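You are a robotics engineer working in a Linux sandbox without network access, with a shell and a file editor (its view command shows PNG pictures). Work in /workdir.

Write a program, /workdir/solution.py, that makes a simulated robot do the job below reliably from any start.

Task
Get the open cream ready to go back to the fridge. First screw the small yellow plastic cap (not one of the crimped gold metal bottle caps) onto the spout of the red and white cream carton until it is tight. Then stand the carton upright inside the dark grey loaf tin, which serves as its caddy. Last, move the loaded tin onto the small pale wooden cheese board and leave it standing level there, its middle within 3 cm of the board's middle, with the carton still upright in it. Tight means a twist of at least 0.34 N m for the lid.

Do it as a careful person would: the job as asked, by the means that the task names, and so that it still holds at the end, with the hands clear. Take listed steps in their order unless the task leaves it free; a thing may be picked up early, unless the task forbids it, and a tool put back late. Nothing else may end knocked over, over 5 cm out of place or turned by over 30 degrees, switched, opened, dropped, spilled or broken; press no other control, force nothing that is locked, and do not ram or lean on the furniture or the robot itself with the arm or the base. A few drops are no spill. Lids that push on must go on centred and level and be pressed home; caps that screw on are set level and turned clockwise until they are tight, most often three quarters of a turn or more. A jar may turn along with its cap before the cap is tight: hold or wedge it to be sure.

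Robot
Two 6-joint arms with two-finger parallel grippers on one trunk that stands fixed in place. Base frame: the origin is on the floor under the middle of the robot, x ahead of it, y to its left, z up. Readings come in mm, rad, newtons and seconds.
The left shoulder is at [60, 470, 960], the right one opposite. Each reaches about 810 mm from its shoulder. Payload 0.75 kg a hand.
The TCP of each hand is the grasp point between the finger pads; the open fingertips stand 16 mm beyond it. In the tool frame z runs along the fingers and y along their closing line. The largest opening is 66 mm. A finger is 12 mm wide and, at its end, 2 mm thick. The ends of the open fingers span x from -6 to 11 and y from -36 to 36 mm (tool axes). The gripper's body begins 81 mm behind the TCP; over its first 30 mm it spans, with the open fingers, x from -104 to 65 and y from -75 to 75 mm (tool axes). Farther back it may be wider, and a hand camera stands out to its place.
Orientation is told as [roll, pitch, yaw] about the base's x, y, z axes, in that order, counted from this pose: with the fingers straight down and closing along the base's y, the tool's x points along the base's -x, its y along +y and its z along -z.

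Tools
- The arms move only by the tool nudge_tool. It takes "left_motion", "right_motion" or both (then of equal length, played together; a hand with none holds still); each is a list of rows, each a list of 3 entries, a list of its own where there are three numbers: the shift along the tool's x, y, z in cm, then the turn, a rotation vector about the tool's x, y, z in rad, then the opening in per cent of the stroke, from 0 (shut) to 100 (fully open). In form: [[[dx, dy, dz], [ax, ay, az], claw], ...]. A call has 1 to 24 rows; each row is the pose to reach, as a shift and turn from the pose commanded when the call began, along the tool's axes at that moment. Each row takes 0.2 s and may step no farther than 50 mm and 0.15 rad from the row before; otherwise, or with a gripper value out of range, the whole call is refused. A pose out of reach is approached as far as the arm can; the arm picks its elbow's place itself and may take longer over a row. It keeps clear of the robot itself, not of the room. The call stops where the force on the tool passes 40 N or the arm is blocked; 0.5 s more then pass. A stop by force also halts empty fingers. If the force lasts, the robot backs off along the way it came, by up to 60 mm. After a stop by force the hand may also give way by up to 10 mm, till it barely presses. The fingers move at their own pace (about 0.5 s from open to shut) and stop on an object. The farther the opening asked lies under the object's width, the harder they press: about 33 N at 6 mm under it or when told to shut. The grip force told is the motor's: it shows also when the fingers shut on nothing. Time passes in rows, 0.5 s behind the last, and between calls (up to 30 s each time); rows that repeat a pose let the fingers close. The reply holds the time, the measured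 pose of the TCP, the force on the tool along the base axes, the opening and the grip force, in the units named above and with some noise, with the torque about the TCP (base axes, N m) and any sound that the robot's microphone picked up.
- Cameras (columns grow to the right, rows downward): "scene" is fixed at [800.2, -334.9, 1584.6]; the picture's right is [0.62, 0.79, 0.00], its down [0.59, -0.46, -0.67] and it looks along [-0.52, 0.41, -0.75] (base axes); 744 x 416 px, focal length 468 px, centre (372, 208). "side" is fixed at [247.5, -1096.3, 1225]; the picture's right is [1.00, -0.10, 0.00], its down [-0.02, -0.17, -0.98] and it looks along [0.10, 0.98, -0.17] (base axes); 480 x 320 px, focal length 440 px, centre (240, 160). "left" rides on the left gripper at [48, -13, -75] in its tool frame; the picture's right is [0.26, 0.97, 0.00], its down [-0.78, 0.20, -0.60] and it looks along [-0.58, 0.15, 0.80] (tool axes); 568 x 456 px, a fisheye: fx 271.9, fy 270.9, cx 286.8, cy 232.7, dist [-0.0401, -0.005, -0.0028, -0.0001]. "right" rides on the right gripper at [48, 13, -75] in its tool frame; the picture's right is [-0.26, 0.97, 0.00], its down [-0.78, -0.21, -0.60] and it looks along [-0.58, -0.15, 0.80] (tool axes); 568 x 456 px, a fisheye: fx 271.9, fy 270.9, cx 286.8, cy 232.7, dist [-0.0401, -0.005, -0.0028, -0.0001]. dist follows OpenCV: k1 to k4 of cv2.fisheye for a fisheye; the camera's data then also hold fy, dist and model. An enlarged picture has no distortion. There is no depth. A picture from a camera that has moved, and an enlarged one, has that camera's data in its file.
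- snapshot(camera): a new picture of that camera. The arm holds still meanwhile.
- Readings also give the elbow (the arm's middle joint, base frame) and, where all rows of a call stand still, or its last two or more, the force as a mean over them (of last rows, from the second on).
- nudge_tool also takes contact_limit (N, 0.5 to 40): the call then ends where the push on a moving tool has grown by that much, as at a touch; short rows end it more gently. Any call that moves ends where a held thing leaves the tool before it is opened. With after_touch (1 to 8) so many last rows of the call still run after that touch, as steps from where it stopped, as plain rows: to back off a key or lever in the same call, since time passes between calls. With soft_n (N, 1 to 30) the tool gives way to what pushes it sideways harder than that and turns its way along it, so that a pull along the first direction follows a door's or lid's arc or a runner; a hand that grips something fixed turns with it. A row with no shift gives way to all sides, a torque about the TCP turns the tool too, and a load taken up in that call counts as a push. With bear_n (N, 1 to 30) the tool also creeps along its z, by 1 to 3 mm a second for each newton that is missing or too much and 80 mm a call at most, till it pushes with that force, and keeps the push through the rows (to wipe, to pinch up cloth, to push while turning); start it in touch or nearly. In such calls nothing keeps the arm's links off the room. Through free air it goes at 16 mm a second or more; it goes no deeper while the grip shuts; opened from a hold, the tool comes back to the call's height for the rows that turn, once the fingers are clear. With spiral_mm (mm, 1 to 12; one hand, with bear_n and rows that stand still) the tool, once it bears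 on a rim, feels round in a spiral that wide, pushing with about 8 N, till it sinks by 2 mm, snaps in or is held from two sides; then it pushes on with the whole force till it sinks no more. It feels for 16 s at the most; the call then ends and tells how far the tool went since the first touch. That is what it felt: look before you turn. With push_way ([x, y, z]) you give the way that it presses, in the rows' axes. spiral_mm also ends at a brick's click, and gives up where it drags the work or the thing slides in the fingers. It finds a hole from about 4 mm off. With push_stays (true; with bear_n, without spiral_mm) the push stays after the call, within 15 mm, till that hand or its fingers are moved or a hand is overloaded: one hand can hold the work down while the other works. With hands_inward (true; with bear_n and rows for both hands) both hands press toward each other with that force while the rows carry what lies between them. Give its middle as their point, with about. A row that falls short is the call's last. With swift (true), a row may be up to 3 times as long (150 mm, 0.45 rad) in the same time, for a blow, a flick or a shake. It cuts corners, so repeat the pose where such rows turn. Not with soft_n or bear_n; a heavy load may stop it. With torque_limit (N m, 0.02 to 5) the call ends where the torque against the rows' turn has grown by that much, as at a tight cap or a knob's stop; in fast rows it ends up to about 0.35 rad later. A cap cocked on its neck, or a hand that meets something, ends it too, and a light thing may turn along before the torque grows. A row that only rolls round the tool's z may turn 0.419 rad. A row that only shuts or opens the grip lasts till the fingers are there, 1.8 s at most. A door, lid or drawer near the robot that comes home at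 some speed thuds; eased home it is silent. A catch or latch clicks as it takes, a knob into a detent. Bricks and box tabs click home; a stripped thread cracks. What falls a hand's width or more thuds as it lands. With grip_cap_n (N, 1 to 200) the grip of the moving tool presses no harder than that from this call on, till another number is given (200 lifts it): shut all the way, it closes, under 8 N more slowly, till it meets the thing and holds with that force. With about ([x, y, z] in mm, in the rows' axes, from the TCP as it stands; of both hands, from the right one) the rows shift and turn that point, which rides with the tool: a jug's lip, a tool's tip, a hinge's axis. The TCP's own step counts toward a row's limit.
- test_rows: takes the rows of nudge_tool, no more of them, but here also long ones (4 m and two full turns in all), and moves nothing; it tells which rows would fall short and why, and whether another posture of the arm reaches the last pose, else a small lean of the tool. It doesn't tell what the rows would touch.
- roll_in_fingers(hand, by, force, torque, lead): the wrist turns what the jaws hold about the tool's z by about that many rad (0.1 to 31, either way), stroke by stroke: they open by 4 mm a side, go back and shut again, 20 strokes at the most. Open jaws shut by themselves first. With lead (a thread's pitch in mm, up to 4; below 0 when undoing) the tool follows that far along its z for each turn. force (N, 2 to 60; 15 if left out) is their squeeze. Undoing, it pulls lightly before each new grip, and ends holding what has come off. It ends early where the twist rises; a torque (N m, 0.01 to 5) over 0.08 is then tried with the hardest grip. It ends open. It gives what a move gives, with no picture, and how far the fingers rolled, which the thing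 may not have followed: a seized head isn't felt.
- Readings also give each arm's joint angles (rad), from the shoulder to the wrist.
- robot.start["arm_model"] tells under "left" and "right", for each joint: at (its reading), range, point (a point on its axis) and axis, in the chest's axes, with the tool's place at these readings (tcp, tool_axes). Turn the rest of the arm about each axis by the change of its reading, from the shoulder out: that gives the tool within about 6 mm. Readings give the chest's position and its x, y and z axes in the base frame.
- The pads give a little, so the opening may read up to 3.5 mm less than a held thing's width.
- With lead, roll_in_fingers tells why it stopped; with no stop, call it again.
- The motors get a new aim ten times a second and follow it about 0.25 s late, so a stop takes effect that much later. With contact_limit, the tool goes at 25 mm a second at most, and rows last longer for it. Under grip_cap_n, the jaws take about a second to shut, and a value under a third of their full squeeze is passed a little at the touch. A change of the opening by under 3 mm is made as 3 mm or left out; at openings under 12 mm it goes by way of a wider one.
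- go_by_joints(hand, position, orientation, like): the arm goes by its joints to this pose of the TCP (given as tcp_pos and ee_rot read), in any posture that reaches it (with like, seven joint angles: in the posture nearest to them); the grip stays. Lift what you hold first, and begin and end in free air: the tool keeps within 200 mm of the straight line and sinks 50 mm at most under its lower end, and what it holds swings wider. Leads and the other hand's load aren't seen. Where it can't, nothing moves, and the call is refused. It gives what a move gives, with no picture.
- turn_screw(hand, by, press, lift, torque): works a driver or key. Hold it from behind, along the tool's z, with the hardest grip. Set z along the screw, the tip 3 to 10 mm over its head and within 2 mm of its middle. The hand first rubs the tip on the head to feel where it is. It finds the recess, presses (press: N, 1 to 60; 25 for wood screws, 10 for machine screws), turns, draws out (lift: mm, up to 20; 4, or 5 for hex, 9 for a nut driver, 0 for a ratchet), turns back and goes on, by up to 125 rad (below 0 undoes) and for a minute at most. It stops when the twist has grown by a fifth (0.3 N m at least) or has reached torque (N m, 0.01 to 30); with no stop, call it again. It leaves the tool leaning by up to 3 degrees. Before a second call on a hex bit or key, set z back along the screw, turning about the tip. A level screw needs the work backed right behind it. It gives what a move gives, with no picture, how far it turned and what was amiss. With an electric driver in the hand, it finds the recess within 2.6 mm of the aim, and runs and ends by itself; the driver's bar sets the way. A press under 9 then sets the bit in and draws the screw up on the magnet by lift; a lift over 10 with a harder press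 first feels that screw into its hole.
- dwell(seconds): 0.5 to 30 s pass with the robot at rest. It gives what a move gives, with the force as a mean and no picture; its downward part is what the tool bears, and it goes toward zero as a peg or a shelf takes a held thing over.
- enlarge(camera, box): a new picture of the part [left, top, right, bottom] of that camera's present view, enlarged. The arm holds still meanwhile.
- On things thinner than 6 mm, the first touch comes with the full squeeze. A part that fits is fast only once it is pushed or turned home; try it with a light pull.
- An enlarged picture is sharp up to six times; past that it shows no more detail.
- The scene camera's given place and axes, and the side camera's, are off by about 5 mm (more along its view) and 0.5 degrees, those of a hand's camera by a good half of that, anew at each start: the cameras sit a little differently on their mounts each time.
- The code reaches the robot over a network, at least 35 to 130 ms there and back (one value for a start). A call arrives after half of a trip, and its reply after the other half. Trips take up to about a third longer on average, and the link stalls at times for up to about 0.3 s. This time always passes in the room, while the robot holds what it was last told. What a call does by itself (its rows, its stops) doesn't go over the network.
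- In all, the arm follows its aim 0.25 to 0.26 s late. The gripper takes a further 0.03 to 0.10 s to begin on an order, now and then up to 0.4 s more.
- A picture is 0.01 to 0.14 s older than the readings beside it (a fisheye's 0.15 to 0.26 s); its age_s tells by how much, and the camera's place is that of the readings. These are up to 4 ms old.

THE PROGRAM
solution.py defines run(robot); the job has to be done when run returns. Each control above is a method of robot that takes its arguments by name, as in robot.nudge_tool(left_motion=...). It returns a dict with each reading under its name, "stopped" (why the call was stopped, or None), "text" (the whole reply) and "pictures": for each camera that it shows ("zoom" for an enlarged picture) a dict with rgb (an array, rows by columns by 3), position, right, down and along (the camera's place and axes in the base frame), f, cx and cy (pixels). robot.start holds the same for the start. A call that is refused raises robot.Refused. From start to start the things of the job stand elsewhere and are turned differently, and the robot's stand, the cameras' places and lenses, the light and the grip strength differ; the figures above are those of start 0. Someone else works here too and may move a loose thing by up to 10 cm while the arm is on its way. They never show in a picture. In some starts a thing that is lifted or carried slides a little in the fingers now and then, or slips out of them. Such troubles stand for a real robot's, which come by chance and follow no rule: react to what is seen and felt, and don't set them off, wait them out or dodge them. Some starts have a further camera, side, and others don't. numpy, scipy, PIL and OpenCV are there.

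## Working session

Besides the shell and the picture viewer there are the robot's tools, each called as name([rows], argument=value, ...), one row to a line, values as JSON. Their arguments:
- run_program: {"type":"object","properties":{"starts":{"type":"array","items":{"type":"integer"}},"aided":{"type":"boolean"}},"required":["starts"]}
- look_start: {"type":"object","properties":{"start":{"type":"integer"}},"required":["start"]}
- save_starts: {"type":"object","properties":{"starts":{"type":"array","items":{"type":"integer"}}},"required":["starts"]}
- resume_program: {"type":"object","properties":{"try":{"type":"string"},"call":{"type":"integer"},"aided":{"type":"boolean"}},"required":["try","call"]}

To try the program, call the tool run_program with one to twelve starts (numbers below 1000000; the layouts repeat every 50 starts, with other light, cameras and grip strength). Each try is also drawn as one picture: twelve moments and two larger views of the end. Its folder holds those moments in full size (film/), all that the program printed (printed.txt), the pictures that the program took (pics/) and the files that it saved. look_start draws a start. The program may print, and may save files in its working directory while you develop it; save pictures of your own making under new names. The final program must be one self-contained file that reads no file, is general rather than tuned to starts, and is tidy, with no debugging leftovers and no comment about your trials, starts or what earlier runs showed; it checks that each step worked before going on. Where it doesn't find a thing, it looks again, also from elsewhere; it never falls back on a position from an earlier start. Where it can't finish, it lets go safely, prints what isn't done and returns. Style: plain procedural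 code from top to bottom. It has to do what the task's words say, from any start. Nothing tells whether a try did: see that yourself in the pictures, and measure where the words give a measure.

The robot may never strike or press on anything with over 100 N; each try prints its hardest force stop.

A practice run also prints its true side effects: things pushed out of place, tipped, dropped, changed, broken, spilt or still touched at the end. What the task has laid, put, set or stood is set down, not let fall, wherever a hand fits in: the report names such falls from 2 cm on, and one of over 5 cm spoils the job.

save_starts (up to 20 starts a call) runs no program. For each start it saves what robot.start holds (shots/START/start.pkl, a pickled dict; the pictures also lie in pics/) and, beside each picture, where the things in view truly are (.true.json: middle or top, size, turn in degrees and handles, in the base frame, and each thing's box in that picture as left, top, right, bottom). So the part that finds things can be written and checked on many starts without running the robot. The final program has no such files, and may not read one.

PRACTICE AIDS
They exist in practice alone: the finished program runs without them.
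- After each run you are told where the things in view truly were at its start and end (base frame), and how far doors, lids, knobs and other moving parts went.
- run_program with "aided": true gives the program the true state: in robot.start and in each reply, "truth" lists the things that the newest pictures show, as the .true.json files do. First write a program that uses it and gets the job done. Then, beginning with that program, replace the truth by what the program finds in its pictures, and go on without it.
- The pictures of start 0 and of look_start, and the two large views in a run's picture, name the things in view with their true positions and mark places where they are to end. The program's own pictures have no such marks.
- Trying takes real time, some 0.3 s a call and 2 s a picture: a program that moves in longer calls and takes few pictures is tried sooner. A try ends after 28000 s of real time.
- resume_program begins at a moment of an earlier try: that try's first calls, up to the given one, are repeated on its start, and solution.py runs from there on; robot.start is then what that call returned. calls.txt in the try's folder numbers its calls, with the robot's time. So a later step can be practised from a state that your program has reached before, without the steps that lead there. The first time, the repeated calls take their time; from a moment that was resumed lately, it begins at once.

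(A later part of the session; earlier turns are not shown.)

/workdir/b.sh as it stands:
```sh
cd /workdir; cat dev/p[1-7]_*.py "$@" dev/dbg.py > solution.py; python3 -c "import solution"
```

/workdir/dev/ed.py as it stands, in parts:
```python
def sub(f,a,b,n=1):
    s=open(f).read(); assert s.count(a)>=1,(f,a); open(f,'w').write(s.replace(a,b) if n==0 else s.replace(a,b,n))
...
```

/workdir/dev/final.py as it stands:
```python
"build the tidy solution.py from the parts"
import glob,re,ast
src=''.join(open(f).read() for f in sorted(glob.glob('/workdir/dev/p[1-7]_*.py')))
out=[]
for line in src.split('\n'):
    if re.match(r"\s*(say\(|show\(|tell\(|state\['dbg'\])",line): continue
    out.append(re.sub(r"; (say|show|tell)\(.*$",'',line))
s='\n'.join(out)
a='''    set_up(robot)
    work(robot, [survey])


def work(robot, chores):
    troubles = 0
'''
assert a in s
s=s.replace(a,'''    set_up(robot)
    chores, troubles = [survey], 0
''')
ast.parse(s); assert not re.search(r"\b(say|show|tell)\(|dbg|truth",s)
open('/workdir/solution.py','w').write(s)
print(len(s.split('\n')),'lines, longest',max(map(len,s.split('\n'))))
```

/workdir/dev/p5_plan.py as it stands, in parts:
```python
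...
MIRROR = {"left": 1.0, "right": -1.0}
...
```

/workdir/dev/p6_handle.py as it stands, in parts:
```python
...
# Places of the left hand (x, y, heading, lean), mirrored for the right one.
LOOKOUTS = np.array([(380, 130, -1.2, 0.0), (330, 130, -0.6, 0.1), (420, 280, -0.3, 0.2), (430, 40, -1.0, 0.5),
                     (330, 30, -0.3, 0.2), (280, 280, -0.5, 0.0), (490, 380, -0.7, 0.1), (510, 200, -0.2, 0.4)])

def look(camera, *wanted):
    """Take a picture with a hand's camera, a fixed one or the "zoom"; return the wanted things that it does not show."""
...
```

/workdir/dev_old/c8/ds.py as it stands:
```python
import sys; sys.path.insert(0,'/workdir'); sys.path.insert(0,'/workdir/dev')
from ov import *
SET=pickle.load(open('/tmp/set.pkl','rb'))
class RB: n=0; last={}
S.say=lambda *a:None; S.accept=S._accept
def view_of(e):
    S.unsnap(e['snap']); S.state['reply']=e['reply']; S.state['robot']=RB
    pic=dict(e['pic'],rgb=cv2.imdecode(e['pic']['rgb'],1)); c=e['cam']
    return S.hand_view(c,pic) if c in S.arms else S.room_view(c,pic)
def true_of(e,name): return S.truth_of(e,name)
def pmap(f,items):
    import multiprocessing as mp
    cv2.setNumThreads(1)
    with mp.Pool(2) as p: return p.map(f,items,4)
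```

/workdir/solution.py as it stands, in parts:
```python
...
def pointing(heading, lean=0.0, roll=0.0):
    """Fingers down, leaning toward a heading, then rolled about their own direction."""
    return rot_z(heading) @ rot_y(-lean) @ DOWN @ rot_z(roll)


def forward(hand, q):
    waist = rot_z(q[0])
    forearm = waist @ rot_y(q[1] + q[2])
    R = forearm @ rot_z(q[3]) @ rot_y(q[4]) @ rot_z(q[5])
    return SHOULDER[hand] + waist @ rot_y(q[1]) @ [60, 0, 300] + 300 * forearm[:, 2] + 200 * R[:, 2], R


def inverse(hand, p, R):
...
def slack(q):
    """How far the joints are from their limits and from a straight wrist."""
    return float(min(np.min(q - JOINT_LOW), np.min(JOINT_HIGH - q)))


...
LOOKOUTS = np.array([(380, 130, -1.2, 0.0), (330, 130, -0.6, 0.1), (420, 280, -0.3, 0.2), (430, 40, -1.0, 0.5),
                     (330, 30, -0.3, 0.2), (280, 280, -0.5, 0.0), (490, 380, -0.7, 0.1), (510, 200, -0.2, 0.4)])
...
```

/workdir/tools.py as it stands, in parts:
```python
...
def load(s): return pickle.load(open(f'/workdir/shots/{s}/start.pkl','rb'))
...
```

```bash
cd /workdir; cat dev/p4_find.py; cat dev/dbg.py
```

```text
# ---------------------------------------------------------------- searching a picture for a thing

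FOUND = {"cap": 0.55, "carton": 0.35, "tin": 0.5, "board": 0.42, "fallen carton": 0.4}
RIM_MATCH = {"cap": 0.25, "carton": 0.25, "tin": 0.3, "board": 0.3, "fallen carton": 0.25}
IN_HAND = {"cap": 0.3, "carton": 0.28}
STILL_THERE = {"cap": 0.38, "carton": 0.3, "tin": 0.45, "board": 0.4, "fallen carton": 0.35}
BURNT = 6.63
CELL = 2.5
GRID = np.stack(np.meshgrid(np.arange(200, 800, CELL), np.arange(-520, 520, CELL), indexing="ij"), -1)


def colour_cues(image):
    r, g, b = np.moveaxis(np.log(image + 12), -1, 0)
    return {"red": r - g, "grey": b - r, "yellow": 2 * g - r - b, "light": np.log(image.sum(-1) + 36)}


def slopes(cue, soft):
    """The cue's gradient, with all strong edges counting alike."""
    smooth = cv2.GaussianBlur(cue, (7, 7), 1.0)
    gradient = np.nan_to_num(np.array(np.gradient(smooth)))
    return gradient / np.sqrt(np.sum(gradient ** 2, axis=0) + soft ** 2)


def stamp(points, values):
    """A small image with these values at these points around its middle."""
    half = int(np.abs(points[:, :2]).max() / CELL) + 4
    kernel = np.zeros((2 * half + 1, 2 * half + 1), np.float32)
    np.add.at(kernel, tuple(np.round(points[:, :2] / CELL + half).astype(int).T), values / len(points))
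    return cv2.GaussianBlur(kernel, (0, 0), 0.7)


def doubled(x, y):
    """A direction at twice its angle, so that opposite directions count alike."""
    return np.array([x * x - y * y, 2 * x * y])


def rim_match(cue, soft, rim, turns, rule):
    """How well a rim fits at each place, and at which turn; the cue "falls" off at it, or just "changes".

    Where it "falls all round", the worse of ends and sides counts, so that the grain of wood does not pass for it."""
    gradient, ends, scores = -slopes(cue, soft).astype(np.float32), np.abs(rim[:, 6]) > 0.7, []
    gradient = doubled(*gradient) if rule == "changes" else gradient
    for turn in turns:
        points, out = rim[:, :3] @ rot_z(turn).T, rot_z(turn)[:2] @ rim[:, 6:9].T
        out = doubled(*out) if rule == "changes" else out
        scores.append(np.min([sum(cv2.filter2D(gradient[k], -1, stamp(points[part], out[k, part]), borderType=cv2.BORDER_CONSTANT)
                                  for k in (0, 1)) for part in ((ends, ~ends) if rule == "falls all round" else (ends | ~ends,))], axis=0))
    return np.max(scores, axis=0), turns[np.argmax(scores, axis=0)]


def worth_searching(view, name, top):
    """The places on the table that this picture shows steeply enough and to which the thing may have got.

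    Unless it is lost, it has at most been pushed aside."""
    eye = eye_pose(view)[0]
    places = (np.linalg.norm(GRID - eye[:2], axis=2) < 2.6 * (eye[2] - top)) & (np.abs(GRID[..., 1]) < 440)
    places &= (GRID[..., 0] > (360 if name == "board" else 290)) & (GRID[..., 0] < 720)
    if name == "cap":
        places &= np.linalg.norm(GRID - SHOULDER["left"][:2], axis=2) < 690
    if name not in state["lost"]:
        places &= np.linalg.norm(GRID - things[name]["pose"][0][:2], axis=2) < 140
    return places


def candidates(view, name, level):
    """The best few poses at which the rim of the thing's top and its colour match the picture, seen from above."""
    carton_rim = np.vstack([box_edge(27.6, 27.6, 0, ANY, 14, 14, 2), circle_edge(16.5, 0, ANY, 40) * [1, 1, 1, 1, 1, 1, -1, -1, 1, 1]])
    top, rim, turns, cues = {
        "cap": (8.0, circle_edge(CAP_RADIUS, 0, ANY), [0.0], [("yellow", 0.05, "falls")]),
        "carton": (CARTON_TOP, carton_rim, np.arange(0, 90, 7.5), [("red", 0.05, "falls")]),
        "tin": (TIN_HEIGHT - 1, box_edge(*(TIN_HALF - 4), 0, ANY, 80, 40, 10), np.arange(0, 180, 4.5), [("light", 0.04, "changes")]),
        "board": (BOARD_HEIGHT - 2, box_edge(*(BOARD_HALF - 2.5), 0, ANY, 70, 45, 4), np.arange(0, 180, 4.5),
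                  [("yellow", 0.012, "falls"), ("light", 0.02, "falls all round")]),
        "fallen carton": (2 * CARTON_HALF, box_edge(CARTON_TOP / 2, CARTON_HALF, 0, ANY, 44, 20, 2), np.arange(0, 180, 6.0),
                          [("not wood", 0.015, "falls"), ("grey", 0.02, "falls")])}[name]
    pixels = project(view, np.dstack([GRID, np.full(GRID.shape[:2], level + top)])).astype(np.float32)
    colours = colour_cues(cv2.remap(view["image"], pixels, None, cv2.INTER_LINEAR, borderValue=(np.nan,) * 3))
    colours["not wood"] = np.minimum(np.abs(colours["red"] - np.median(colours["red"][np.isfinite(colours["red"])])), 0.25)
    found = []
    for colour, soft, rule in cues:
        match, turn = rim_match(colours[colour], soft, rim, np.radians(turns), rule)
        match[~worth_searching(view, name, level + top)] = -1
        fitting = []
        for _ in range(30):
            cell = np.unravel_index(np.argmax(match), match.shape)
            p = at_height(GRID[cell], level_at(name, at_height(GRID[cell], level)))
            if match[cell] < RIM_MATCH[name] or len(fitting) >= 4:
                break
            fitting += [(float(match[cell]), pose) for pose in [(p, rot_z(turn[cell] + half)) for half in (0, np.pi)][:1 + (name == "fallen carton")]
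                        if abs(p[2] - level) < 6 and has_its_colour(view, name, pose)]
            match[np.linalg.norm(GRID - GRID[cell], axis=2) < 15] = -1
        found += fitting
    return found


def colours_at(view, pose, points):
    """The colour cues at a thing's points; NaN where they are hidden."""
    pixels = project(view, placed(pose, np.array(points)[:, :3])).astype(np.float32)
    return colour_cues(cv2.remap(view["image"], pixels[None], None, cv2.INTER_LINEAR, borderValue=(np.nan,) * 3)[0])


def typical(values, rank=50):
    """A percentile of the values that are in view; NaN if hardly any are."""
    values = values[np.isfinite(values)]
    return np.percentile(values, rank) if len(values) > 3 else np.nan


def has_its_colour(view, name, pose):
    """Tell whether a thing at this pose has the right colour, by itself and beside the table's wood."""
    a, b, top = SIZE[name]
    if name == "fallen carton":
        face = colours_at(view, pose, list(product(np.linspace(-56, 56, 15), np.linspace(-22, 22, 7), [top])))
        cap = colours_at(view, pose, list(product(range(66, 79, 3), range(-10, 11, 5), [CARTON_HALF + 4])))
        white, red = typical(face["red"], 30), typical(face["red"], 95)
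        return white < 0.2 and red > white + 0.3 and typical(cap["yellow"], 70) > 0.2
    size = {"cap": 0.65, "carton": 0.8}.get(name, 0.55)
    ring = colours_at(view, pose, box_edge(size * a, size * b, top - 3 * (name == "cap"), ANY, 12, 12, 0))
    wood = colours_at(view, ORIGIN, list(product(range(360, 700, 20), range(-400, 400, 20), [TABLE])))
    own = {cue: typical(ring[cue]) for cue in ring}
    more = {cue: own[cue] - typical(wood[cue]) for cue in ring}
    return {"cap": own["red"] > -0.07 and typical(ring["yellow"], 85) > 0.12,
            "carton": more["red"] > 0.3,
            "tin": own["grey"] > -0.5 and own["yellow"] < 0.1 and more["light"] < -0.1,
            "board": more["light"] > 0.07 and more["red"] < -0.02}[name]


def stands_out(view, name, pose):
    """Tell whether the cap or the board differs from what lies beside it on each side that shows, and three do."""
    (a, b, top), eye = SIZE[name], relative(pose, eye_pose(view))[0]
    if name == "cap":
        within, beside = np.vstack([circle_edge(6, top, ANY, 16), circle_edge(12, 6, ANY)]), box_edge(21, 21, top, ANY, 12, 12, 8)
    else:
        within, beside = box_edge(a - 12, b - 12, top, ANY, 12, 12, 0), box_edge(a + 12, b + 12, top, ANY, 12, 12, 24)
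    beside[facing(beside, eye) > 0, 2] = 0
    within, beside = (colours_at(view, pose, unhidden(name, edge, pose, eye)) for edge in (within, beside))
    if name == "cap":
        contrast = typical(within["yellow"], 85) - beside["yellow"]
    else:
        contrast = sum(sign * (within[cue] - beside[cue]) for cue, sign in (("yellow", 1), ("light", 1), ("red", -1)))
        contrast[beside["light"] > BURNT] = np.nan
    sides = np.array([typical(side) for side in np.split(contrast, 4)])
    return np.sum(sides > 0.12) >= 3 and not np.any(sides <= 0.12)


def search(view, name, rival=0.0):
    """Look all over a picture for a thing; tell whether it was found, and with a clearly better score than a rival's."""
    options = []
    for level in [TABLE] + [TABLE + BOARD_HEIGHT] * (name != "board" and things[name]["pose"] is not None):
        for match, pose in candidates(view, name, level):
            result = measure(view, [name], {name: pose})
            say('    candidate', name, pose[0][:2], match, result["score"][name], 'against', rival)
            if result["score"][name] > FOUND[name] and (name not in ("cap", "board") or stands_out(view, name, result["seen at"][name])):
                options.append((match + 2 * result["score"][name], result))
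    found = best_of(options)[1]
    if found is None or found["score"][name] < rival + 0.06:
        return False
    accept(found)
    return True


def see(view, wanted, also=()):
    """Measure things in a picture where they are expected, and search it for the wanted ones that are not there.

    A fixed camera sees things whole, so its picture is searched in any case: that mends a wrong first sighting."""
    names = [name for name in (*wanted, *also) if name in standing() and not (name == "board" and board_covered())]
    while names:
        result = measure(view, names)
        for name in [name for name in wanted if name in names]:
            freer = measure(view, names, {**result["guesses"], name: things[name]["pose"]})
            if freer["score"][name] > max(result["score"][name] + 0.05, FOUND[name]):
                result = freer
        good = [name for name in names if result["score"][name] > STILL_THERE[name]]
        if good == names:
            accept(result)
            break
        names = good
    seen = []
    for name in wanted:
        if name in names and "hand" not in view:
            search(view, name, result["score"][name])
        if name in names or search(view, name):
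            seen.append(name)
    if "carton" in set(wanted) & state["lost"] - set(seen) and state["cap"] != "off" and search(view, "fallen carton"):
        things["carton"]["pose"] = None
        seen += ["carton", "fallen carton"]
    state["lost"] -= set(seen)
    return seen


# ---- development aids
import pickle, time, copy, traceback, sys
np.set_printoptions(precision=1, suppress=True, linewidth=200)
import os
REAL = {}
LOG = []
TXT = []
NAMES = {'cap': 'lid', 'carton': 'light cream carton', 'tin': 'loaf tin', 'board': 'cheese board', 'fallen carton': 'light cream carton'}
def say(*a):
    TXT.append(f"[{state['reply'].get('time_s', 0):.0f} #{getattr(state.get('robot'), 'n', 0)}] " + ' '.join(f'{x:.2f}' if isinstance(x, (float, np.floating)) else str(x) for x in a))
def show(h, tag=''):
    r = state['reply']
    say(tag, h[0], 'p', hand_pose(h)[0], 'F', reading(h, 'force'), 'M', r[h + '_moment'], 'o', opening(h), 'g', r[h + '_grasp_force'], 'q5', float(np.degrees(read_joints(h)[5])), 
        [l[:130] for l in r['text'].split('\n') if not l.startswith(('left', 'right', 'chest', 'time_s', 'stops so'))] or '')
def truth_of(r, name):
    c = [t for t in r.get('truth', []) if t['name'] == NAMES[name] and 'centre' in t and t['centre'][0] < 760]
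    return c[0] if c else None
def tell(*names):
    r = state['robot'].last
    x = [f"{n} {[int(v) for v in t['centre']]} y{t['yaw']:.0f} t{t['tilt']}" for n in names or list(NAMES)[:4] for t in [truth_of(r, n)] if t]
    if x: say('   TRUE', *x)
def from_truth():
    for n in NAMES:
        t = truth_of(state['robot'].last, n)
        if t: put(n, (np.array([*t['centre'][:2], t['foot_top_z'][0]]), rot_z(np.radians(t['yaw']))), 5)
def snap():
    return copy.deepcopy(dict(arms=arms, cameras=cameras, things={n: dict(t, outline=t['outline'].__name__) for n, t in things.items()},
                              state={k: v for k, v in state.items() if k not in ('robot', 'reply')}))
def unsnap(s):
    s = copy.deepcopy(s); arms.update(s['arms']); cameras.clear(); cameras.update(s['cameras']); state['lost'] = {n for n, t in s['things'].items() if t['pose'] is None}; state['troubles'] = 0; state.update(s['state'])
    things.update({n: dict(t, outline=globals()[t['outline']]) for n, t in s['things'].items()})
    if 'fallen carton' not in s['things']:
        k = len(state['covariance']); state['covariance'] = block_diag(state['covariance'], np.eye(3)); state['lost'].add('fallen carton')
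        things['fallen carton'] = dict(outline=fallen_carton_outline, pose=None, slots=k + np.arange(3))
class Spy:
    def __init__(s, robot):
        s.r = robot; s.start = s.last = robot.start; s.Refused = robot.Refused; s.n = 0; s.keep('start', {}, robot.start, snap())
    def keep(s, name, kw, r, before):
        r = dict(r); r['pictures'] = {c: dict(p, rgb=cv2.imencode('.jpg', p['rgb'], [cv2.IMWRITE_JPEG_QUALITY, 97, cv2.IMWRITE_JPEG_SAMPLING_FACTOR, cv2.IMWRITE_JPEG_SAMPLING_FACTOR_444])[1]) for c, p in r.get('pictures', {}).items()}
        LOG.append(dict(n=s.n, name=name, kw=kw, r=r, snap=before))
    def __getattr__(s, name):
        def call(**kw):
            before = snap(); t0 = os.times().elapsed; r = getattr(s.r, name)(**kw); REAL[name] = REAL.get(name, 0) + os.times().elapsed - t0; s.n += 1; s.last = r; s.keep(name, kw, r, before)
            if r.get('stopped'): say('STOPPED', str(r['stopped'])[:150])
            return r
        return call
_accept = accept
def accept(res):
    _accept(res); r = getattr(state['robot'], 'last', {})
    def one(n):
        t = truth_of(r, n); p = things[n]['pose']
        return f"{n} {p[0][:2]} {np.degrees(yaw_of(p)):.0f} q{res['score'][n]:.2f}" + (f" e{p[0][:2] - t['centre'][:2]}" if t else '')
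    say('  seen', getattr(state['robot'], 'n', 0) and LOG[-1]['kw'].get('camera') + '+' * ('box' in LOG[-1]['kw']), *[one(n) for n in res['score']])
_measure_load = measure_load
def measure_load(view):
    arm = view['owner']; a = arm['held'][arm['load']]; s = _measure_load(view); b = arm['held'][arm['load']]
    say('  load', arm['load'], state['dbg'][0], 'moved', b[0] - a[0], np.degrees(rot_vector(b[1] @ a[1].T)), 'tilt', np.degrees((hand_pose(view['hand'])[1] @ b[1])[:2, 2])); return s
_run = globals().get('run')
def run(robot):
    try: _run(Spy(robot))
    except Exception: TXT.append(traceback.format_exc()); print(traceback.format_exc()[-400:])
    finally:
        say('REAL', {k: int(v) for k, v in REAL.items()}, 'cpu', time.process_time())
        pickle.dump(LOG, open('log.pkl', 'wb')); open('trace.txt', 'w').write('\n'.join(TXT) + '\n')
def restore(robot, name, n):
    "the program's state just after call n"
    L = pickle.load(open(f'/workdir/runs/{name}/log.pkl', 'rb'))
    unsnap(([e for e in L if e['n'] > n][:1] or L[-1:])[0]['snap'])
    for h in arms: arms[h]['claw'] = [x for x in L if x['n'] <= n][-1]['snap']['arms'][h]['claw']
    state.update(robot=robot, reply=robot.start if 'left_opening' in robot.start else [x['r'] for x in L if x['n'] <= n and 'left_opening' in x['r']][-1]); robot.n = n
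def zoom(robot, cam, P, half=70):
    pic = robot.start['pictures'].get(cam)
    if pic is None: return
    v = make_view(dict(pic, rgb=np.zeros((4, 4, 3), np.uint8))); v['owner'] = {'offsets': np.zeros(6)}; u, w = project(v, P)
    W, H = (744, 416) if cam == 'scene' else (480, 320); b = half * H / W
    u = np.clip(u, half, W - half); w = np.clip(w, b, H - b)
    robot.enlarge(camera=cam, box=[int(u - half), int(w - b), int(u + half), int(w + b)])
```

```bash
cd /workdir/dev; cat > t50.py <<'E'
import sys; sys.path.insert(0,'/workdir')
from solution import *
import solution as S
def chk(L):
    for place,row in enumerate(L):
        worst=9; mq2=9
        for tr in range(9):
            x,y,h,l=np.array(row)+np.sin(tr*np.array([2.1,3.7,4.9,0]))*[15,25,0.3,0]
            for hand in ('left','right'):
                m=MIRROR[hand]
                p=np.array([x,y*m,1080.]);R=pointing(h*m,l)
                q=inverse(hand,p,R)
                err=np.linalg.norm(forward(hand,q)[0]-p)
                worst=min(worst,slack(q)-err); mq2=min(mq2,q[2])
        print(place,row,round(worst,2),round(mq2,2))
chk(LOOKOUTS)
print()
chk([(370,150,-1.2,0.0),(380,140,-1.2,0.05),(330,70,-0.3,0.2),(330,60,-0.5,0.3),(320,70,-0.3,0.3),(430,40,-1.0,0.55),(500,210,-0.2,0.4)])
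E
python3 t50.py; sed -n 1,40p p5_plan.py
```

```text
0 [380.  130.   -1.2   0. ] 0.28 0.77
1 [330.  130.   -0.6   0.1] 0.5 1.13
2 [420.  280.   -0.3   0.2] 0.68 1.41
3 [430.   40.   -1.    0.5] 0.35 0.77
4 [330.   30.   -0.3   0.2] -0.43 0.2
5 [280.  280.   -0.5   0. ] 0.53 1.69
6 [490.  380.   -0.7   0.1] 0.48 1.11
7 [510.  200.   -0.2   0.4] 0.5 0.92

0 (370, 150, -1.2, 0.0) 0.36 0.95
1 (380, 140, -1.2, 0.05) 0.38 0.9
2 (330, 70, -0.3, 0.2) 0.41 0.83
3 (330, 60, -0.5, 0.3) 0.52 0.94
4 (320, 70, -0.3, 0.3) 0.52 0.97
5 (430, 40, -1.0, 0.55) 0.45 0.87
6 (500, 210, -0.2, 0.4) 0.61 1.03


# ---------------------------------------------------------------- room for the hands

OTHER = {"left": "right", "right": "left"}
MIRROR = {"left": 1.0, "right": -1.0}


def distance_to(points, name, pose):
    local = (points - pose[0]) @ pose[1]
    nearest = np.inf
    for box in np.array(BOXES[name], float):
        beyond = np.abs(local - box.mean(1)) - (box[:, 1] - box[:, 0]) / 2
        nearest = min(nearest, np.min(np.linalg.norm(np.maximum(beyond, 0), axis=1) + np.minimum(beyond.max(1), 0)))
    return nearest


def obstacles(hand, *left_out):
    """The poses of all that this hand must keep clear of."""
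    poses = {name: pose_of(name) for name in things if pose_of(name) and name not in arms[hand]["held"]}
    poses["hand"] = hand_pose(OTHER[hand])
    return without(poses, *left_out)


def without(poses, *names):
    return {name: pose for name, pose in poses.items() if name not in names}


def room(points, poses):
    return min([distance_to(points, name, pose) for name, pose in poses.items()] + [200.0])


def grasp_room(tool, width, name, poses):
    """The least gap around a hand at a grasp; the fingers may touch the thing that they take."""
    body = placed(tool, HAND_BODY)
    return min(room(body, poses), room(placed(tool, finger_points(width)), without(poses, name)), body[:, 2].min() - TABLE)


def ease_of(hand, *tools):
    """How far the arm is from its limits, and from being stretched, at the worst of these poses.
```

```bash
cd /workdir/dev; sed -n 40,340p p5_plan.py
```

```text
    """How far the arm is from its limits, and from being stretched, at the worst of these poses.

    Stretched, it reads its own friction as a large force and stops."""
    joints = np.array([joints_for(hand, *tool) for tool in tools])
    return min(slack(joints), 0.45 * (joints[:, 2].min() - 0.68))


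def tool_for(pose, held):
    """The hand's pose that puts a thing, held at this pose in the hand, at a pose in the room."""
    return compose(pose, relative(held, ORIGIN))


def backed_off(tool, distance):
    return shifted(tool, -distance * tool[1][:, 2])


def route(hand, goal, width=0.0, margin=12.0):
    """Poses that lead to a goal and keep the hand and its load clear of all known things; None if there are none."""
    start, poses = hand_pose(hand), obstacles(hand)
    points = np.vstack([HAND_BODY, finger_points(max(opening(hand), width)),
                        *(placed(held, thing_points(name)) for name, held in arms[hand]["held"].items())])
    least = min(margin, room(placed(start, points), poses) - 2, room(placed(goal, points), poses) - 2)
    floor = min(TABLE + margin, placed(start, points)[:, 2].min() - 2, placed(goal, points)[:, 2].min() - 2)

    def over(pose, z, back):
        inward = rot_z(bearing(hand, pose[0]))[:, 0]
        return at_height(pose[0], max(z, pose[0][2])) - back * inward, pose[1]

    def upright(pose):
        return pose[0], rot_about(np.cross(pose[1][:, 2], -UP) * 0.8) @ pose[1]

    ways = [[goal]]
    middle, across = (start[0] + goal[0]) / 2, np.cross(UP, goal[0] - start[0]) / (flat(goal[0] - start[0]) + 1e-9)
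    for aside in (40, -40, 80, -80):
        if (middle + aside * across)[0] > min(start[0][0], goal[0][0]):
            ways += [[(middle + aside * across, R), goal] for R in (start[1], goal[1])]
    for z in np.minimum(max(start[0][2], goal[0][2]) + np.array([0, 18, 40, 70, 100, 140, 190]), 1110):
        for back in (0,) if arms[hand]["load"] else (0, 60, 130):
            a, b = over(start, z, back), over(goal, z, back)
            ways += [[b, goal], [a, goal], [a, b, goal]]
            if arms[hand]["load"] is None and z > 1000:
                ways += [[a, upright(a), upright(b), b, goal]]
    options, bent = [], min(1.1, joints_for(hand, *start)[2], joints_for(hand, *goal)[2]) - 0.08
    for way in ways:
        path = plan(hand, start, way, 25.0, 0.15 * (len(way) == 1 and slack(joints_for(hand, *goal)) < 0))
        if path is not None:
            swept = np.vstack([placed(true_pose(hand, q), points) for q in path])
            if swept[:, 2].min() >= floor and room(swept, poses) >= least:
                options.append((min(q[2] for q in path), way))
                if options[-1][0] > bent:
                    break
    return best_of(options)[1]


def go(hand, *poses, **options):
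    """Make a short move; after a stop try once more, as the joints' friction alone may read as too much force."""
    for way in (poses, poses[-1:]):
        stopped = move(hand, *way, **options)
        check_hold(hand)
        if not stopped:
            return
    raise Trouble(f"the {hand} hand was stopped: {stopped}")


def travel(hand, goal, width=None, pace=35.0):
    """Go to a pose around all known things, with whatever the hand holds."""
    for slower in (1.0, 0.6, 0.4):
        way = route(hand, goal, width or 0.0)
        if way is None:
            raise Trouble(f"the {hand} hand has no free way to {np.round(goal[0])}")
        stopped = move(hand, *way, width=width, pace=slower * pace)
        check_hold(hand)
        if not stopped:
            return
    raise Trouble(f"the {hand} hand was stopped: {stopped}")


# ---------------------------------------------------------------- grasps

CAP_WIDTH, TIN_WIDTH = 42.0, 34.0
OVER_RIM = TIN_HEIGHT + 16


def cap_grasp(pose, heading, lean=0.0):
    R = pointing(heading, lean)
    return pose[0] + (1.0 + 4 * np.cos(lean) + 7 * np.sin(lean)) * UP - R @ [0.5, 0, 12], R


def carton_grasp(pose, heading, lean, roll):
    R = pointing(heading, lean, roll)
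    return pose[0] + 90 * UP - R @ [2, 0, 6], R


def hold_grasp(pose, heading):
    """From the side, camera on top, shallow enough to leave the spout to the other hand."""
    return pose[0] + 90 * UP - 18 * rot_z(heading)[:, 0], pointing(heading, 1.2, np.pi)


def tin_grasp(pose, hand, side, along, lean):
    """Astride a long wall, sloping with it and leaning along it, with the camera on the inner side."""
    R = pose[1] @ rot_about([-TIN_SLOPE * side, 0, 0]) @ pointing(0.0, lean, np.pi * (side * MIRROR[hand] < 0))
    return placed(pose, np.array([along, side * 50.5, TIN_HEIGHT - 33])) - R @ [3, 0, TIP], R


def best_of(options, works=lambda choice: True):
    """Of pairs (merit, choice), the one with the greatest merit that works. A merit of 1 means ample margins, 0 none."""
    return next((option for option in sorted(options, key=lambda option: -option[0]) if works(option[1])), (-1.0, None))


def can_carry(hand, pose, tool, goal):
    """Tell whether the joints allow a thing that is gripped at this pose to go straight to a goal."""
    return leg(hand, shifted(tool, 16 * UP), shifted(compose(goal, relative(pose, tool)), 16 * UP), 25.0, 0.0) is not None


def best_cap_grasp(pose, poses, lean=0.0):
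    options = []
    for turn in np.radians(np.arange(-165, 166, 15) if lean == 0 else np.arange(-90, 91, 15)):
        tool = cap_grasp(pose, bearing("left", pose[0]) + turn, lean)
        merit = min(ease_of("left", tool, backed_off(tool, 50)) / 0.15, 1.5)
        if merit > 0:
            merit = min(merit, grasp_room(tool, CAP_WIDTH, "cap", poses) / 14)
        options.append((merit - 0.05 * abs(turn), tool))
    return best_of(options)


def hold_merit(pose, heading, poses):
    """How well the right hand can hold a carton that stands here while the left hand works above its spout."""
    tool = hold_grasp(pose, heading)
    merit = min(ease_of("right", tool, backed_off(tool, 90), shifted(tool, 90 * UP)) / 0.17,
                ease_of("left", (pose[0] + (SPOUT_TOP + 35) * UP, pointing(bearing("left", pose[0])))) / 0.17, 1.5)
    if merit > 0:
        merit = min(merit, *(grasp_room(backed_off(tool, back), STROKE, "carton", poses) / 16 for back in (0, 45, 90)))
    return merit


def hold_heading(pose):
    return 0.5 + wrap(yaw_of(pose) - 0.5, np.pi / 2)


def cap_merit(pose, heading, poses):
    """How well the cap can be picked up while the carton is held here."""
    if "cap" not in poses:
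        return 1.5
    return best_cap_grasp(poses["cap"], {**poses, "carton": pose, "hand": hold_grasp(pose, heading)})[0]


def work_spots(poses):
    """Places and turns at which the carton could be held, the best first."""
    front = min(poses["tin"][0][0] - 10, things["carton"]["pose"][0][0])
    corners, spots = thing_points("carton")[::3], []
    for x in front + np.arange(0, 100, 14):
        for y in np.arange(20, 230, 14):
            for heading in np.radians([15, 25, 35, 42, 48]):
                pose = (np.array([x, y, TABLE]), rot_z(heading))
                merit = room(placed(pose, corners), poses) / 22
                if merit > 0.4:
                    spots.append((min(merit, hold_merit(pose, heading, poses)), pose))
    return sorted((spot for spot in spots if spot[0] > 0.4), key=lambda spot: -spot[0])


def best_work_spot(poses):
    best = (-1.0, None)
    for merit, pose in work_spots(poses):
        if merit <= best[0] or best[0] > 1.0:
            break
        if "cap" not in poses or flat(pose[0] - poses["cap"][0]) > 70:
            best = best_of([best, (min(merit, cap_merit(pose, yaw_of(pose), poses)), pose)])
    return best


def best_carton_move(pose, target, poses):
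    """A grasp with which the left hand can take the carton to a target, and the target turned to suit."""
    options = []
    for quarter in range(4):
        for lean in (0.0, 0.25, 0.5, 0.7, 0.95, 1.2):
            for roll in (0.0, np.pi):
                tool = carton_grasp(pose, yaw_of(pose) + quarter * np.pi / 2, lean, roll)
                merit = min(ease_of("left", tool, backed_off(tool, 70), shifted(tool, 45 * UP)) / 0.2,
                            grasp_room(tool, STROKE, "carton", poses) / 14, 1.3)
                for turn in np.arange(4) * np.pi / 2 if merit > 0 else ():
                    goal = (target[0], target[1] @ rot_z(turn))
                    end = compose(goal, relative(pose, tool))
                    swing = abs(joints_for("left", *end)[5] - joints_for("left", *tool)[5])
                    options.append((min(merit, ease_of("left", end, backed_off(end, 70)) / 0.2,
                                        grasp_room(end, STROKE, "carton", without(poses, "carton")) / 14)
                                    - 0.2 * lean - 0.05 * swing - 0.02 * roll, (tool, goal)))
    return best_of(options, lambda choice: can_carry("left", pose, *choice))


def lying_grasps(pose, poses, along, leans):
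    """Merit, hand and pose of grasps across the fallen carton, this far from its middle and leaning toward its foot."""
    grasps = []
    for hand in arms:
        for lean in leans:
            for roll in (0.0, np.pi):
                tool = placed(pose, np.array([along, 0.0, CARTON_HALF + 6])), pointing(yaw_of(pose) + np.pi, lean, roll)
                grasps.append((min(ease_of(hand, tool, backed_off(tool, 80), shifted(tool, 60 * UP)) / 0.2,
                                   grasp_room(tool, STROKE, "fallen carton", poses) / 8, 1.3), hand, tool))
    return sorted((grasp for grasp in grasps if grasp[0] > 0), key=lambda grasp: -grasp[0])


def best_raising(pose, poses):
    """A hand and a grasp with which to stand the fallen carton up where it lies, and how it is then to stand."""
    options, lying, others = [], compose(pose, LYING), without(poses, "fallen carton")
    for merit, hand, tool in lying_grasps(pose, poses, 16.0, (0.15, 0.4, 0.6, 0.8, 1.0)):
        for turn in np.radians(np.arange(-160, 181, 20)):
            goal = (pose[0], pose[1] @ rot_z(turn))
            end = compose(goal, relative(lying, tool))
            options.append((min(merit, ease_of(hand, end, backed_off(end, 80)) / 0.2, grasp_room(end, STROKE, "carton", others) / 10)
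                            - 0.05 * abs(turn), (hand, tool, goal)))
    return best_of([option for option in options if option[0] > 0], lambda choice: can_carry(choice[0], lying, *choice[1:]))


def best_relaying(pose, poses):
    """A hand and a grasp with which to move the fallen carton, and a place where it can then be stood up."""
    options, corners, others = [], thing_points("fallen carton")[::3], without(poses, "fallen carton")
    for merit, hand, tool in lying_grasps(pose, poses, 0.0, np.linspace(-0.9, 0.9, 7))[:4]:
        for x in poses["tin"][0][0] + np.array([15, 50]):
            for y in np.arange(-280, 281, 40):
                for turn in np.radians(np.arange(-90, 91, 30)):
                    goal = (np.array([x, y, TABLE]), pose[1] @ rot_z(turn))
                    end = compose(goal, relative(pose, tool))
                    fit = min(ease_of(hand, end, backed_off(end, 80)) / 0.2, room(placed(goal, corners), others) / 35)
                    if fit > 0.3:
                        options.append((min(merit, fit, grasp_room(end, STROKE, "fallen carton", others) / 10) + 0.1 * min(fit, 1.5)
                                        - 0.0005 * flat(goal[0] - pose[0]) - 0.05 * abs(turn), (hand, tool, goal)))
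    return best_of(options, lambda choice: can_carry(choice[0], pose, *choice[1:]) and best_raising(choice[2], others)[0] > 0.6)


def best_cap_move(poses, spot):
    """A grasp with which the left hand can move the cap, and a place for it that is well away from the carton's spot."""
    pose = things["cap"]["pose"]
    merit, tool = best_of((merit - 0.5 * lean, tool) for lean in (0.0, 0.3, 0.55)
                          for merit, tool in [best_cap_grasp(pose, poses, lean)])
    options = []
    for x in max(spot[0][0], 370) + np.array([0, 35, 70, 110]):
        for y in spot[0][1] + np.array([130, 160, 190, 220, 260]):
            p = np.array([x, y, TABLE])
            goal = (p, rot_z(bearing("left", p) - bearing("left", pose[0])) @ pose[1])
            end = compose(goal, relative(pose, tool))
            options.append((min(merit, ease_of("left", end) / 0.15, grasp_room(end, CAP_WIDTH, "cap", without(poses, "cap")) / 20,
                                cap_merit(spot, yaw_of(spot), {**poses, "cap": goal})) - 0.0005 * flat(p - pose[0]), (tool, goal)))
    return best_of(options)


def best_tin_move(pose, target, poses):
    """A hand and its grasp on a long wall, as near the load's middle as there is room, to take the tin to a target.

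    An arm that reaches far can still hold the loaded tin, but it can hardly lift it."""
    balance, options = 0.4 * relative(pose, poses["carton"])[0][0] * inside(poses["carton"][0], "tin"), []
    goal = (target[0], rot_z(wrap(yaw_of(target) - yaw_of(pose), np.pi)) @ pose[1])
    for hand in ("right", "left"):
        side = 1.0 if pose[1][:, 1] @ (SHOULDER[hand] - pose[0] - [400, 0, 0]) > 0 else -1.0
        for along in np.arange(-60, 61, 10):
            for lean in np.linspace(-0.75, 0.75, 11):
                tool = tin_grasp(pose, hand, side, along, lean)
                end = compose(goal, relative(pose, tool))
                first, last = joints_for(hand, *tool), joints_for(hand, *end)
                merit = min(ease_of(hand, tool, backed_off(tool, 90), shifted(end, 20 * UP), backed_off(end, 70)) / 0.2, 1.2)
                if merit > 0 and abs(last[5] - first[5]) < 3:
                    merit = min(merit, *(grasp_room(backed_off(tool, back), TIN_WIDTH, "tin", poses) / 10 for back in (0, 30, 60)))
                    merit *= np.interp(first[1], [0.45, 0.65], [1.0, 0.45])
                    options.append((merit - 0.01 * abs(along - balance) - 0.2 * abs(lean), (hand, tool, goal)))
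    return best_of(options)


def on_board():
    return shifted(things["board"]["pose"], BOARD_HEIGHT * UP)


def place_to_rise(pose, held, poses):
    """Where the right hand can raise the carton: well in from the table's edge, as far as there is room and reach."""
    options = []
    for inward, aside, turn in product((20, 35, 50, 65), (-30, 0, 30), (0.0, 0.3, 0.6)):
        goal = (pose[0] + [inward, aside, 0], rot_z(turn) @ pose[1])
        tool = shifted(tool_for(goal, held), 16 * UP)
        if goal[0][0] < poses["board"][0][0] - 95 and min(
                ease_of("right", tool, shifted(tool, 80 * UP)) / 0.17, grasp_room(tool, STROKE, "carton", poses) / 14,
                room(placed(goal, thing_points("carton")), poses) / 20) > 1:
            options.append((inward - 0.2 * abs(aside) - 20 * turn, goal))
    return best_of(options, lambda goal: route("right", shifted(tool_for(goal, held), 16 * UP)))[1]


def best_place_in_tin(tin, held, poses):
    """Where in the tin the right hand can stand the carton: toward the end that leaves the best grasp on the tin."""
    options = []
    for along in (55, -55):
        p = placed(tin, np.array([along, 0.0, TIN_FLOOR]))
        onward = best_tin_move(tin, on_board(), {**standing(), "carton": (p, tin[1])})[0]
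        for turn in np.radians(np.arange(0, 360, 7.5)):
            goal = (p, tin[1] @ rot_z(turn))
            tool = tool_for(goal, held)
            merit = min(ease_of("right", tool, backed_off(tool, 70), shifted(tool, 95 * UP)) / 0.17, 1.2)
            if merit > 0:
                merit = min(merit, *(grasp_room(backed_off(tool, back), STROKE, "carton", poses) / 12 for back in (0, 35, 70)))
                options.append((min(merit - 0.3 * abs(np.sin(2 * turn)), onward + 0.2) + 0.1 * merit, goal))
    return best_of(options, lambda goal: route("right", shifted(tool_for(goal, held), OVER_RIM * UP)))
```

```bash
cd /workdir/dev; python3 - <<'E'
from ed import *
sub('p6_handle.py','''LOOKOUTS = np.array([(380, 130, -1.2, 0.0), (330, 130, -0.6, 0.1), (420, 280, -0.3, 0.2), (430, 40, -1.0, 0.5),
                     (330, 30, -0.3, 0.2), (280, 280, -0.5, 0.0), (490, 380, -0.7, 0.1), (510, 200, -0.2, 0.4)])

''','''LOOKOUTS = np.array([(380, 135, -1.2, 0.03), (330, 130, -0.6, 0.1), (420, 280, -0.3, 0.2), (430, 40, -1.0, 0.55),
                     (325, 65, -0.3, 0.28), (280, 280, -0.5, 0.0), (490, 380, -0.7, 0.1), (510, 200, -0.2, 0.4)])


''')
sub('final.py',"""def work(robot, chores):
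    troubles = 0
'''""","""def work(robot, chores):
'''""")
sub('final.py',"chores, troubles = [survey], 0","chores = [survey]")
E
cd ..; python3 dev/final.py; sh b.sh; ls /tmp/*.pkl; cat dev/t38.py; cat dev/ds.py; cat dev/mock.py | head -60
```

```text
1890 lines, longest 149
/tmp/cand_run.pkl
/tmp/cand_start.pkl
/tmp/set.pkl
/tmp/t47.pkl
/tmp/t49.pkl
/tmp/t51.pkl
/tmp/t54.pkl
/tmp/views.pkl
"regression: see() with the thing known (tracking), displaced (moved by someone) and unknown"
from ds import *
import collections
mode=sys.argv[1]; step=int(sys.argv[2]); names=sys.argv[3].split(',') if len(sys.argv)>3 else list(S.NAMES)[:4]
def one(e):
    out=[]
    for name in names:
        v=view_of(e); t=true_of(e,name)
        if name not in S.standing(): continue
        if e['cam'] in S.arms:
            for h in S.arms: S.hide_load(v,h)
        known=S.things[name]['pose']; ref=np.array(t['centre'][:2]) if t else known[0][:2]
        cov=name=='board' and S.board_covered()
        if cov: continue
        if mode=='unknown':
            if cov or e['cam']=='side': continue
            S.things[name]['pose']=None; S.state['lost'].add(name)
        if mode=='moved':
            a=e['n']*2.4; S.things[name]['pose']=S.shifted(known,(40+e['n']*7%60)*np.array([np.cos(a),np.sin(a),0]))
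        ok=S.see(v,[name],[n for n in S.things if n!=name]); err=S.flat(S.things[name]['pose'][0][:2]-ref) if ok else None
        out.append((name+('*' if cov else ''),e['cam'] if e['cam'] not in S.arms else 'hand',bool(t),err,e['run'][1:].replace('start',''),e['n']))
    return out
R=sum(pmap(one,[e for e in SET if not(e['run']=='030_start12' and e['n']>151) and not(e['run']=='036_start112' or e['run']=='036_start111' and e['n']>86) and (mode!='track' or e['cam']=='scene')][::step]),[])
for key in sorted({r[:2] for r in R}):
    r=[x for x in R if x[:2]==key]; bad=[x for x in r if x[3] is not None and x[3]>14]
    print(key,'n',len(r),'in view',sum(x[2] for x in r),'found',sum(x[3] is not None for x in r),'wrong',[(x[4],x[5],int(x[3])) for x in bad][:12],len(bad))
import sys; sys.path.insert(0,'/workdir'); sys.path.insert(0,'/workdir/dev')
from ov import *
import os,warnings; warnings.simplefilter('ignore'); SET=pickle.load(open(os.environ.get('SET','/tmp/set.pkl'),'rb'))
class RB: n=0; last={}
S.say=lambda *a:None; S.accept=S._accept
def view_of(e):
    S.unsnap(e['snap']); S.state['reply']=e['reply']; S.state['robot']=RB
    pic=dict(e['pic'],rgb=cv2.imdecode(e['pic']['rgb'],1)); c=e['cam']
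    return S.hand_view(c,pic) if c in S.arms else S.room_view(c,pic)
def true_of(e,name): return S.truth_of(e,name)
def pmap(f,items):
    import multiprocessing as mp
    cv2.setNumThreads(1)
    with mp.Pool(2) as p: return p.map(f,items,4)
"kinematic dry run of the planner on random layouts"
import sys; sys.path.insert(0,'/workdir'); sys.path.insert(0,'/workdir/dev')
import numpy as np, time, solution as S
from scipy.spatial.transform import Rotation
from tools import load, truth
np.set_printoptions(precision=0,suppress=True,linewidth=200)
class R: start=load(0); Refused=type('Refused',(Exception,),{}); last={}; n=0
S.calibrate_mount=lambda *a:None
OUT=[]
def setq(h,q):
    p,M=S.forward(h,q); r=S.state['reply']; r[h+'_tcp_pos']=p; r[h+'_ee_rot']=Rotation.from_matrix(M@S.DOWN).as_euler('xyz')
def move(hand,*poses,pace=35.,width=None,**k):
    path=S.plan(hand,S.hand_pose(hand),poses,pace) or S.plan(hand,S.hand_pose(hand),poses,pace,0.15)
    if path is None: raise S.Trouble(f'the {hand} hand cannot reach {np.round(poses[-1][0])}')
    setq(hand,path[-1])
    if width is not None: S.state['reply'][hand+'_opening']=width
    if S.arms[hand]['load']=='tin': STAT.setdefault("lift",path[-1][1]); STAT["q1"]=max(STAT.get('q1',-9),path[-1][1]); STAT['q2']=min(STAT.get('q2',9),path[-1][2]); STAT['h']=hand[0]
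def grip(hand,width,**k):
    n=S.arms[hand]['load']; S.state['reply'][hand+'_opening']={'cap':25,'carton':54,'tin':4,'fallen carton':54}[n] if width==0 else width
    if width==0: OUT.append(f'{hand[0]}:{n}')
def screw_on():
    spout=S.things['carton']['pose'][0]+S.SPOUT_TOP*S.UP; M=S.screwing_pose(spout,S.FIRST_ROLL)
    S.travel('left',(spout+45*S.UP-22*M[:,0],M)); S.go('left',(spout+15*S.UP,M)); q=S.read_joints('left'); q[5]=2.0; setq('left',q); S.leave_cap_on(); S.state['cap']='tight'
_chosen=S.chosen
def chosen(o,what):
    if o[0]<0.45: OUT.append(f'[{what} {o[0]:.2f}]')
    return _chosen(o,what)
STAT={}
def patch():
    S.move=move; S.grip=grip; S.look=lambda *a:[]; S.measure_load=lambda v:True; S.hand_view=lambda h:None; S.sink=lambda *a:None
    S.show=S.tell=S.say=lambda *a:None; S.screw_on=screw_on; S.chosen=chosen
def layout(seed):
    g=np.random.default_rng(seed)
    while True:
        b=np.array([525 if g.random()<.6 else g.uniform(494,575),g.uniform(-140,40)]); cap=b+[-105,260]
        t=np.array([b[0]-g.uniform(143,180),g.uniform(-257,116)]); c=np.array([g.uniform(335,545),g.uniform(20,310)])
        P={'board':(b,90),'cap':(cap,0),'tin':(t,90),'carton':(c,g.uniform(0,360))}
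        if g.random()<.4:
            n=g.choice(['tin','tin','carton','cap','board']); a=g.uniform(0,7); P[n]=(P[n][0]+g.uniform(40,100)*np.array([np.cos(a),np.sin(a)]),P[n][1]+g.uniform(-15,15))
        P={n:(np.array([*p,860.]),S.rot_z(np.radians(a))) for n,(p,a) in P.items()}
        if min(p[0][0] for p in P.values())>330 and all(S.room(S.placed(P[n],S.thing_points(n)),S.without(P,n))>(12 if n in('cap','carton') else 5) for n in P): return P
def start(P):
    S.state.clear(); R.start=dict(load(0)); S.set_up(R); OUT.clear(); STAT.clear()
    for n in P: S.things[n]['pose']=P[n]
    S.state['lost']={'fallen carton'}
    for h in S.arms: S.park(h)
def finish():
    try:
        for k in range(14):
            if S.next_step(): return True
        OUT.append('LOOP')
    except S.Trouble as e: OUT.append('TROUBLE '+str(e))
if __name__=='__main__':
    patch(); bad=0; seeds=range(int(sys.argv[1]),int(sys.argv[2])) if len(sys.argv)>2 else [int(x) for x in sys.argv[1].split(',')]
    for seed in seeds:
        P=layout(seed); t0=time.time(); start(P); ok=finish(); bad+=not ok
        if not ok or '[' in ' '.join(OUT) or len(OUT)>6 or STAT["lift"]>0.56:
            print(seed,*[f'{n} {P[n][0][:2]}' for n in P],'%.0f'%(np.degrees(S.yaw_of(P['carton']))%90),' '.join(OUT),STAT and '%s lift %.0f q1 %.0f q2 %.0f'%(STAT["h"],np.degrees(STAT["lift"]),np.degrees(STAT['q1']),np.degrees(STAT['q2'])),'%.0fs'%(time.time()-t0),flush=True)
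    print('bad',bad,'of',len(seeds))
```

```bash
cd /workdir/dev; export OMP_NUM_THREADS=1 OPENBLAS_NUM_THREADS=1; time SET=/tmp/views.pkl timeout 560 python3 t38.py unknown 1
```

```text
real	9m20.030s
user	0m0.727s
sys	0m0.223s
```

```bash
cd /workdir/dev; pgrep -af python | head; grep -n "LOOKOUTS = " -A2 p6_handle.py; python3 - <<'E'
import pickle,collections
S=pickle.load(open('/tmp/views.pkl','rb')); print(len(S),collections.Counter(e['cam'] for e in S))
E
```

```text
6:LOOKOUTS = np.array([(380, 135, -1.2, 0.03), (330, 130, -0.6, 0.1), (420, 280, -0.3, 0.2), (430, 40, -1.0, 0.55),
7-                     (325, 65, -0.3, 0.28), (280, 280, -0.5, 0.0), (490, 380, -0.7, 0.1), (510, 200, -0.2, 0.4)])
8-
809 Counter({'scene': 366, 'left': 224, 'right': 219})
```

```bash
cd /workdir/dev; export OMP_NUM_THREADS=1 OPENBLAS_NUM_THREADS=1; (SET=/tmp/views.pkl nohup python3 t38.py unknown 2 > /tmp/reg_unknown.txt 2>&1 &) ; sleep 1; echo started
```

```text
started
```

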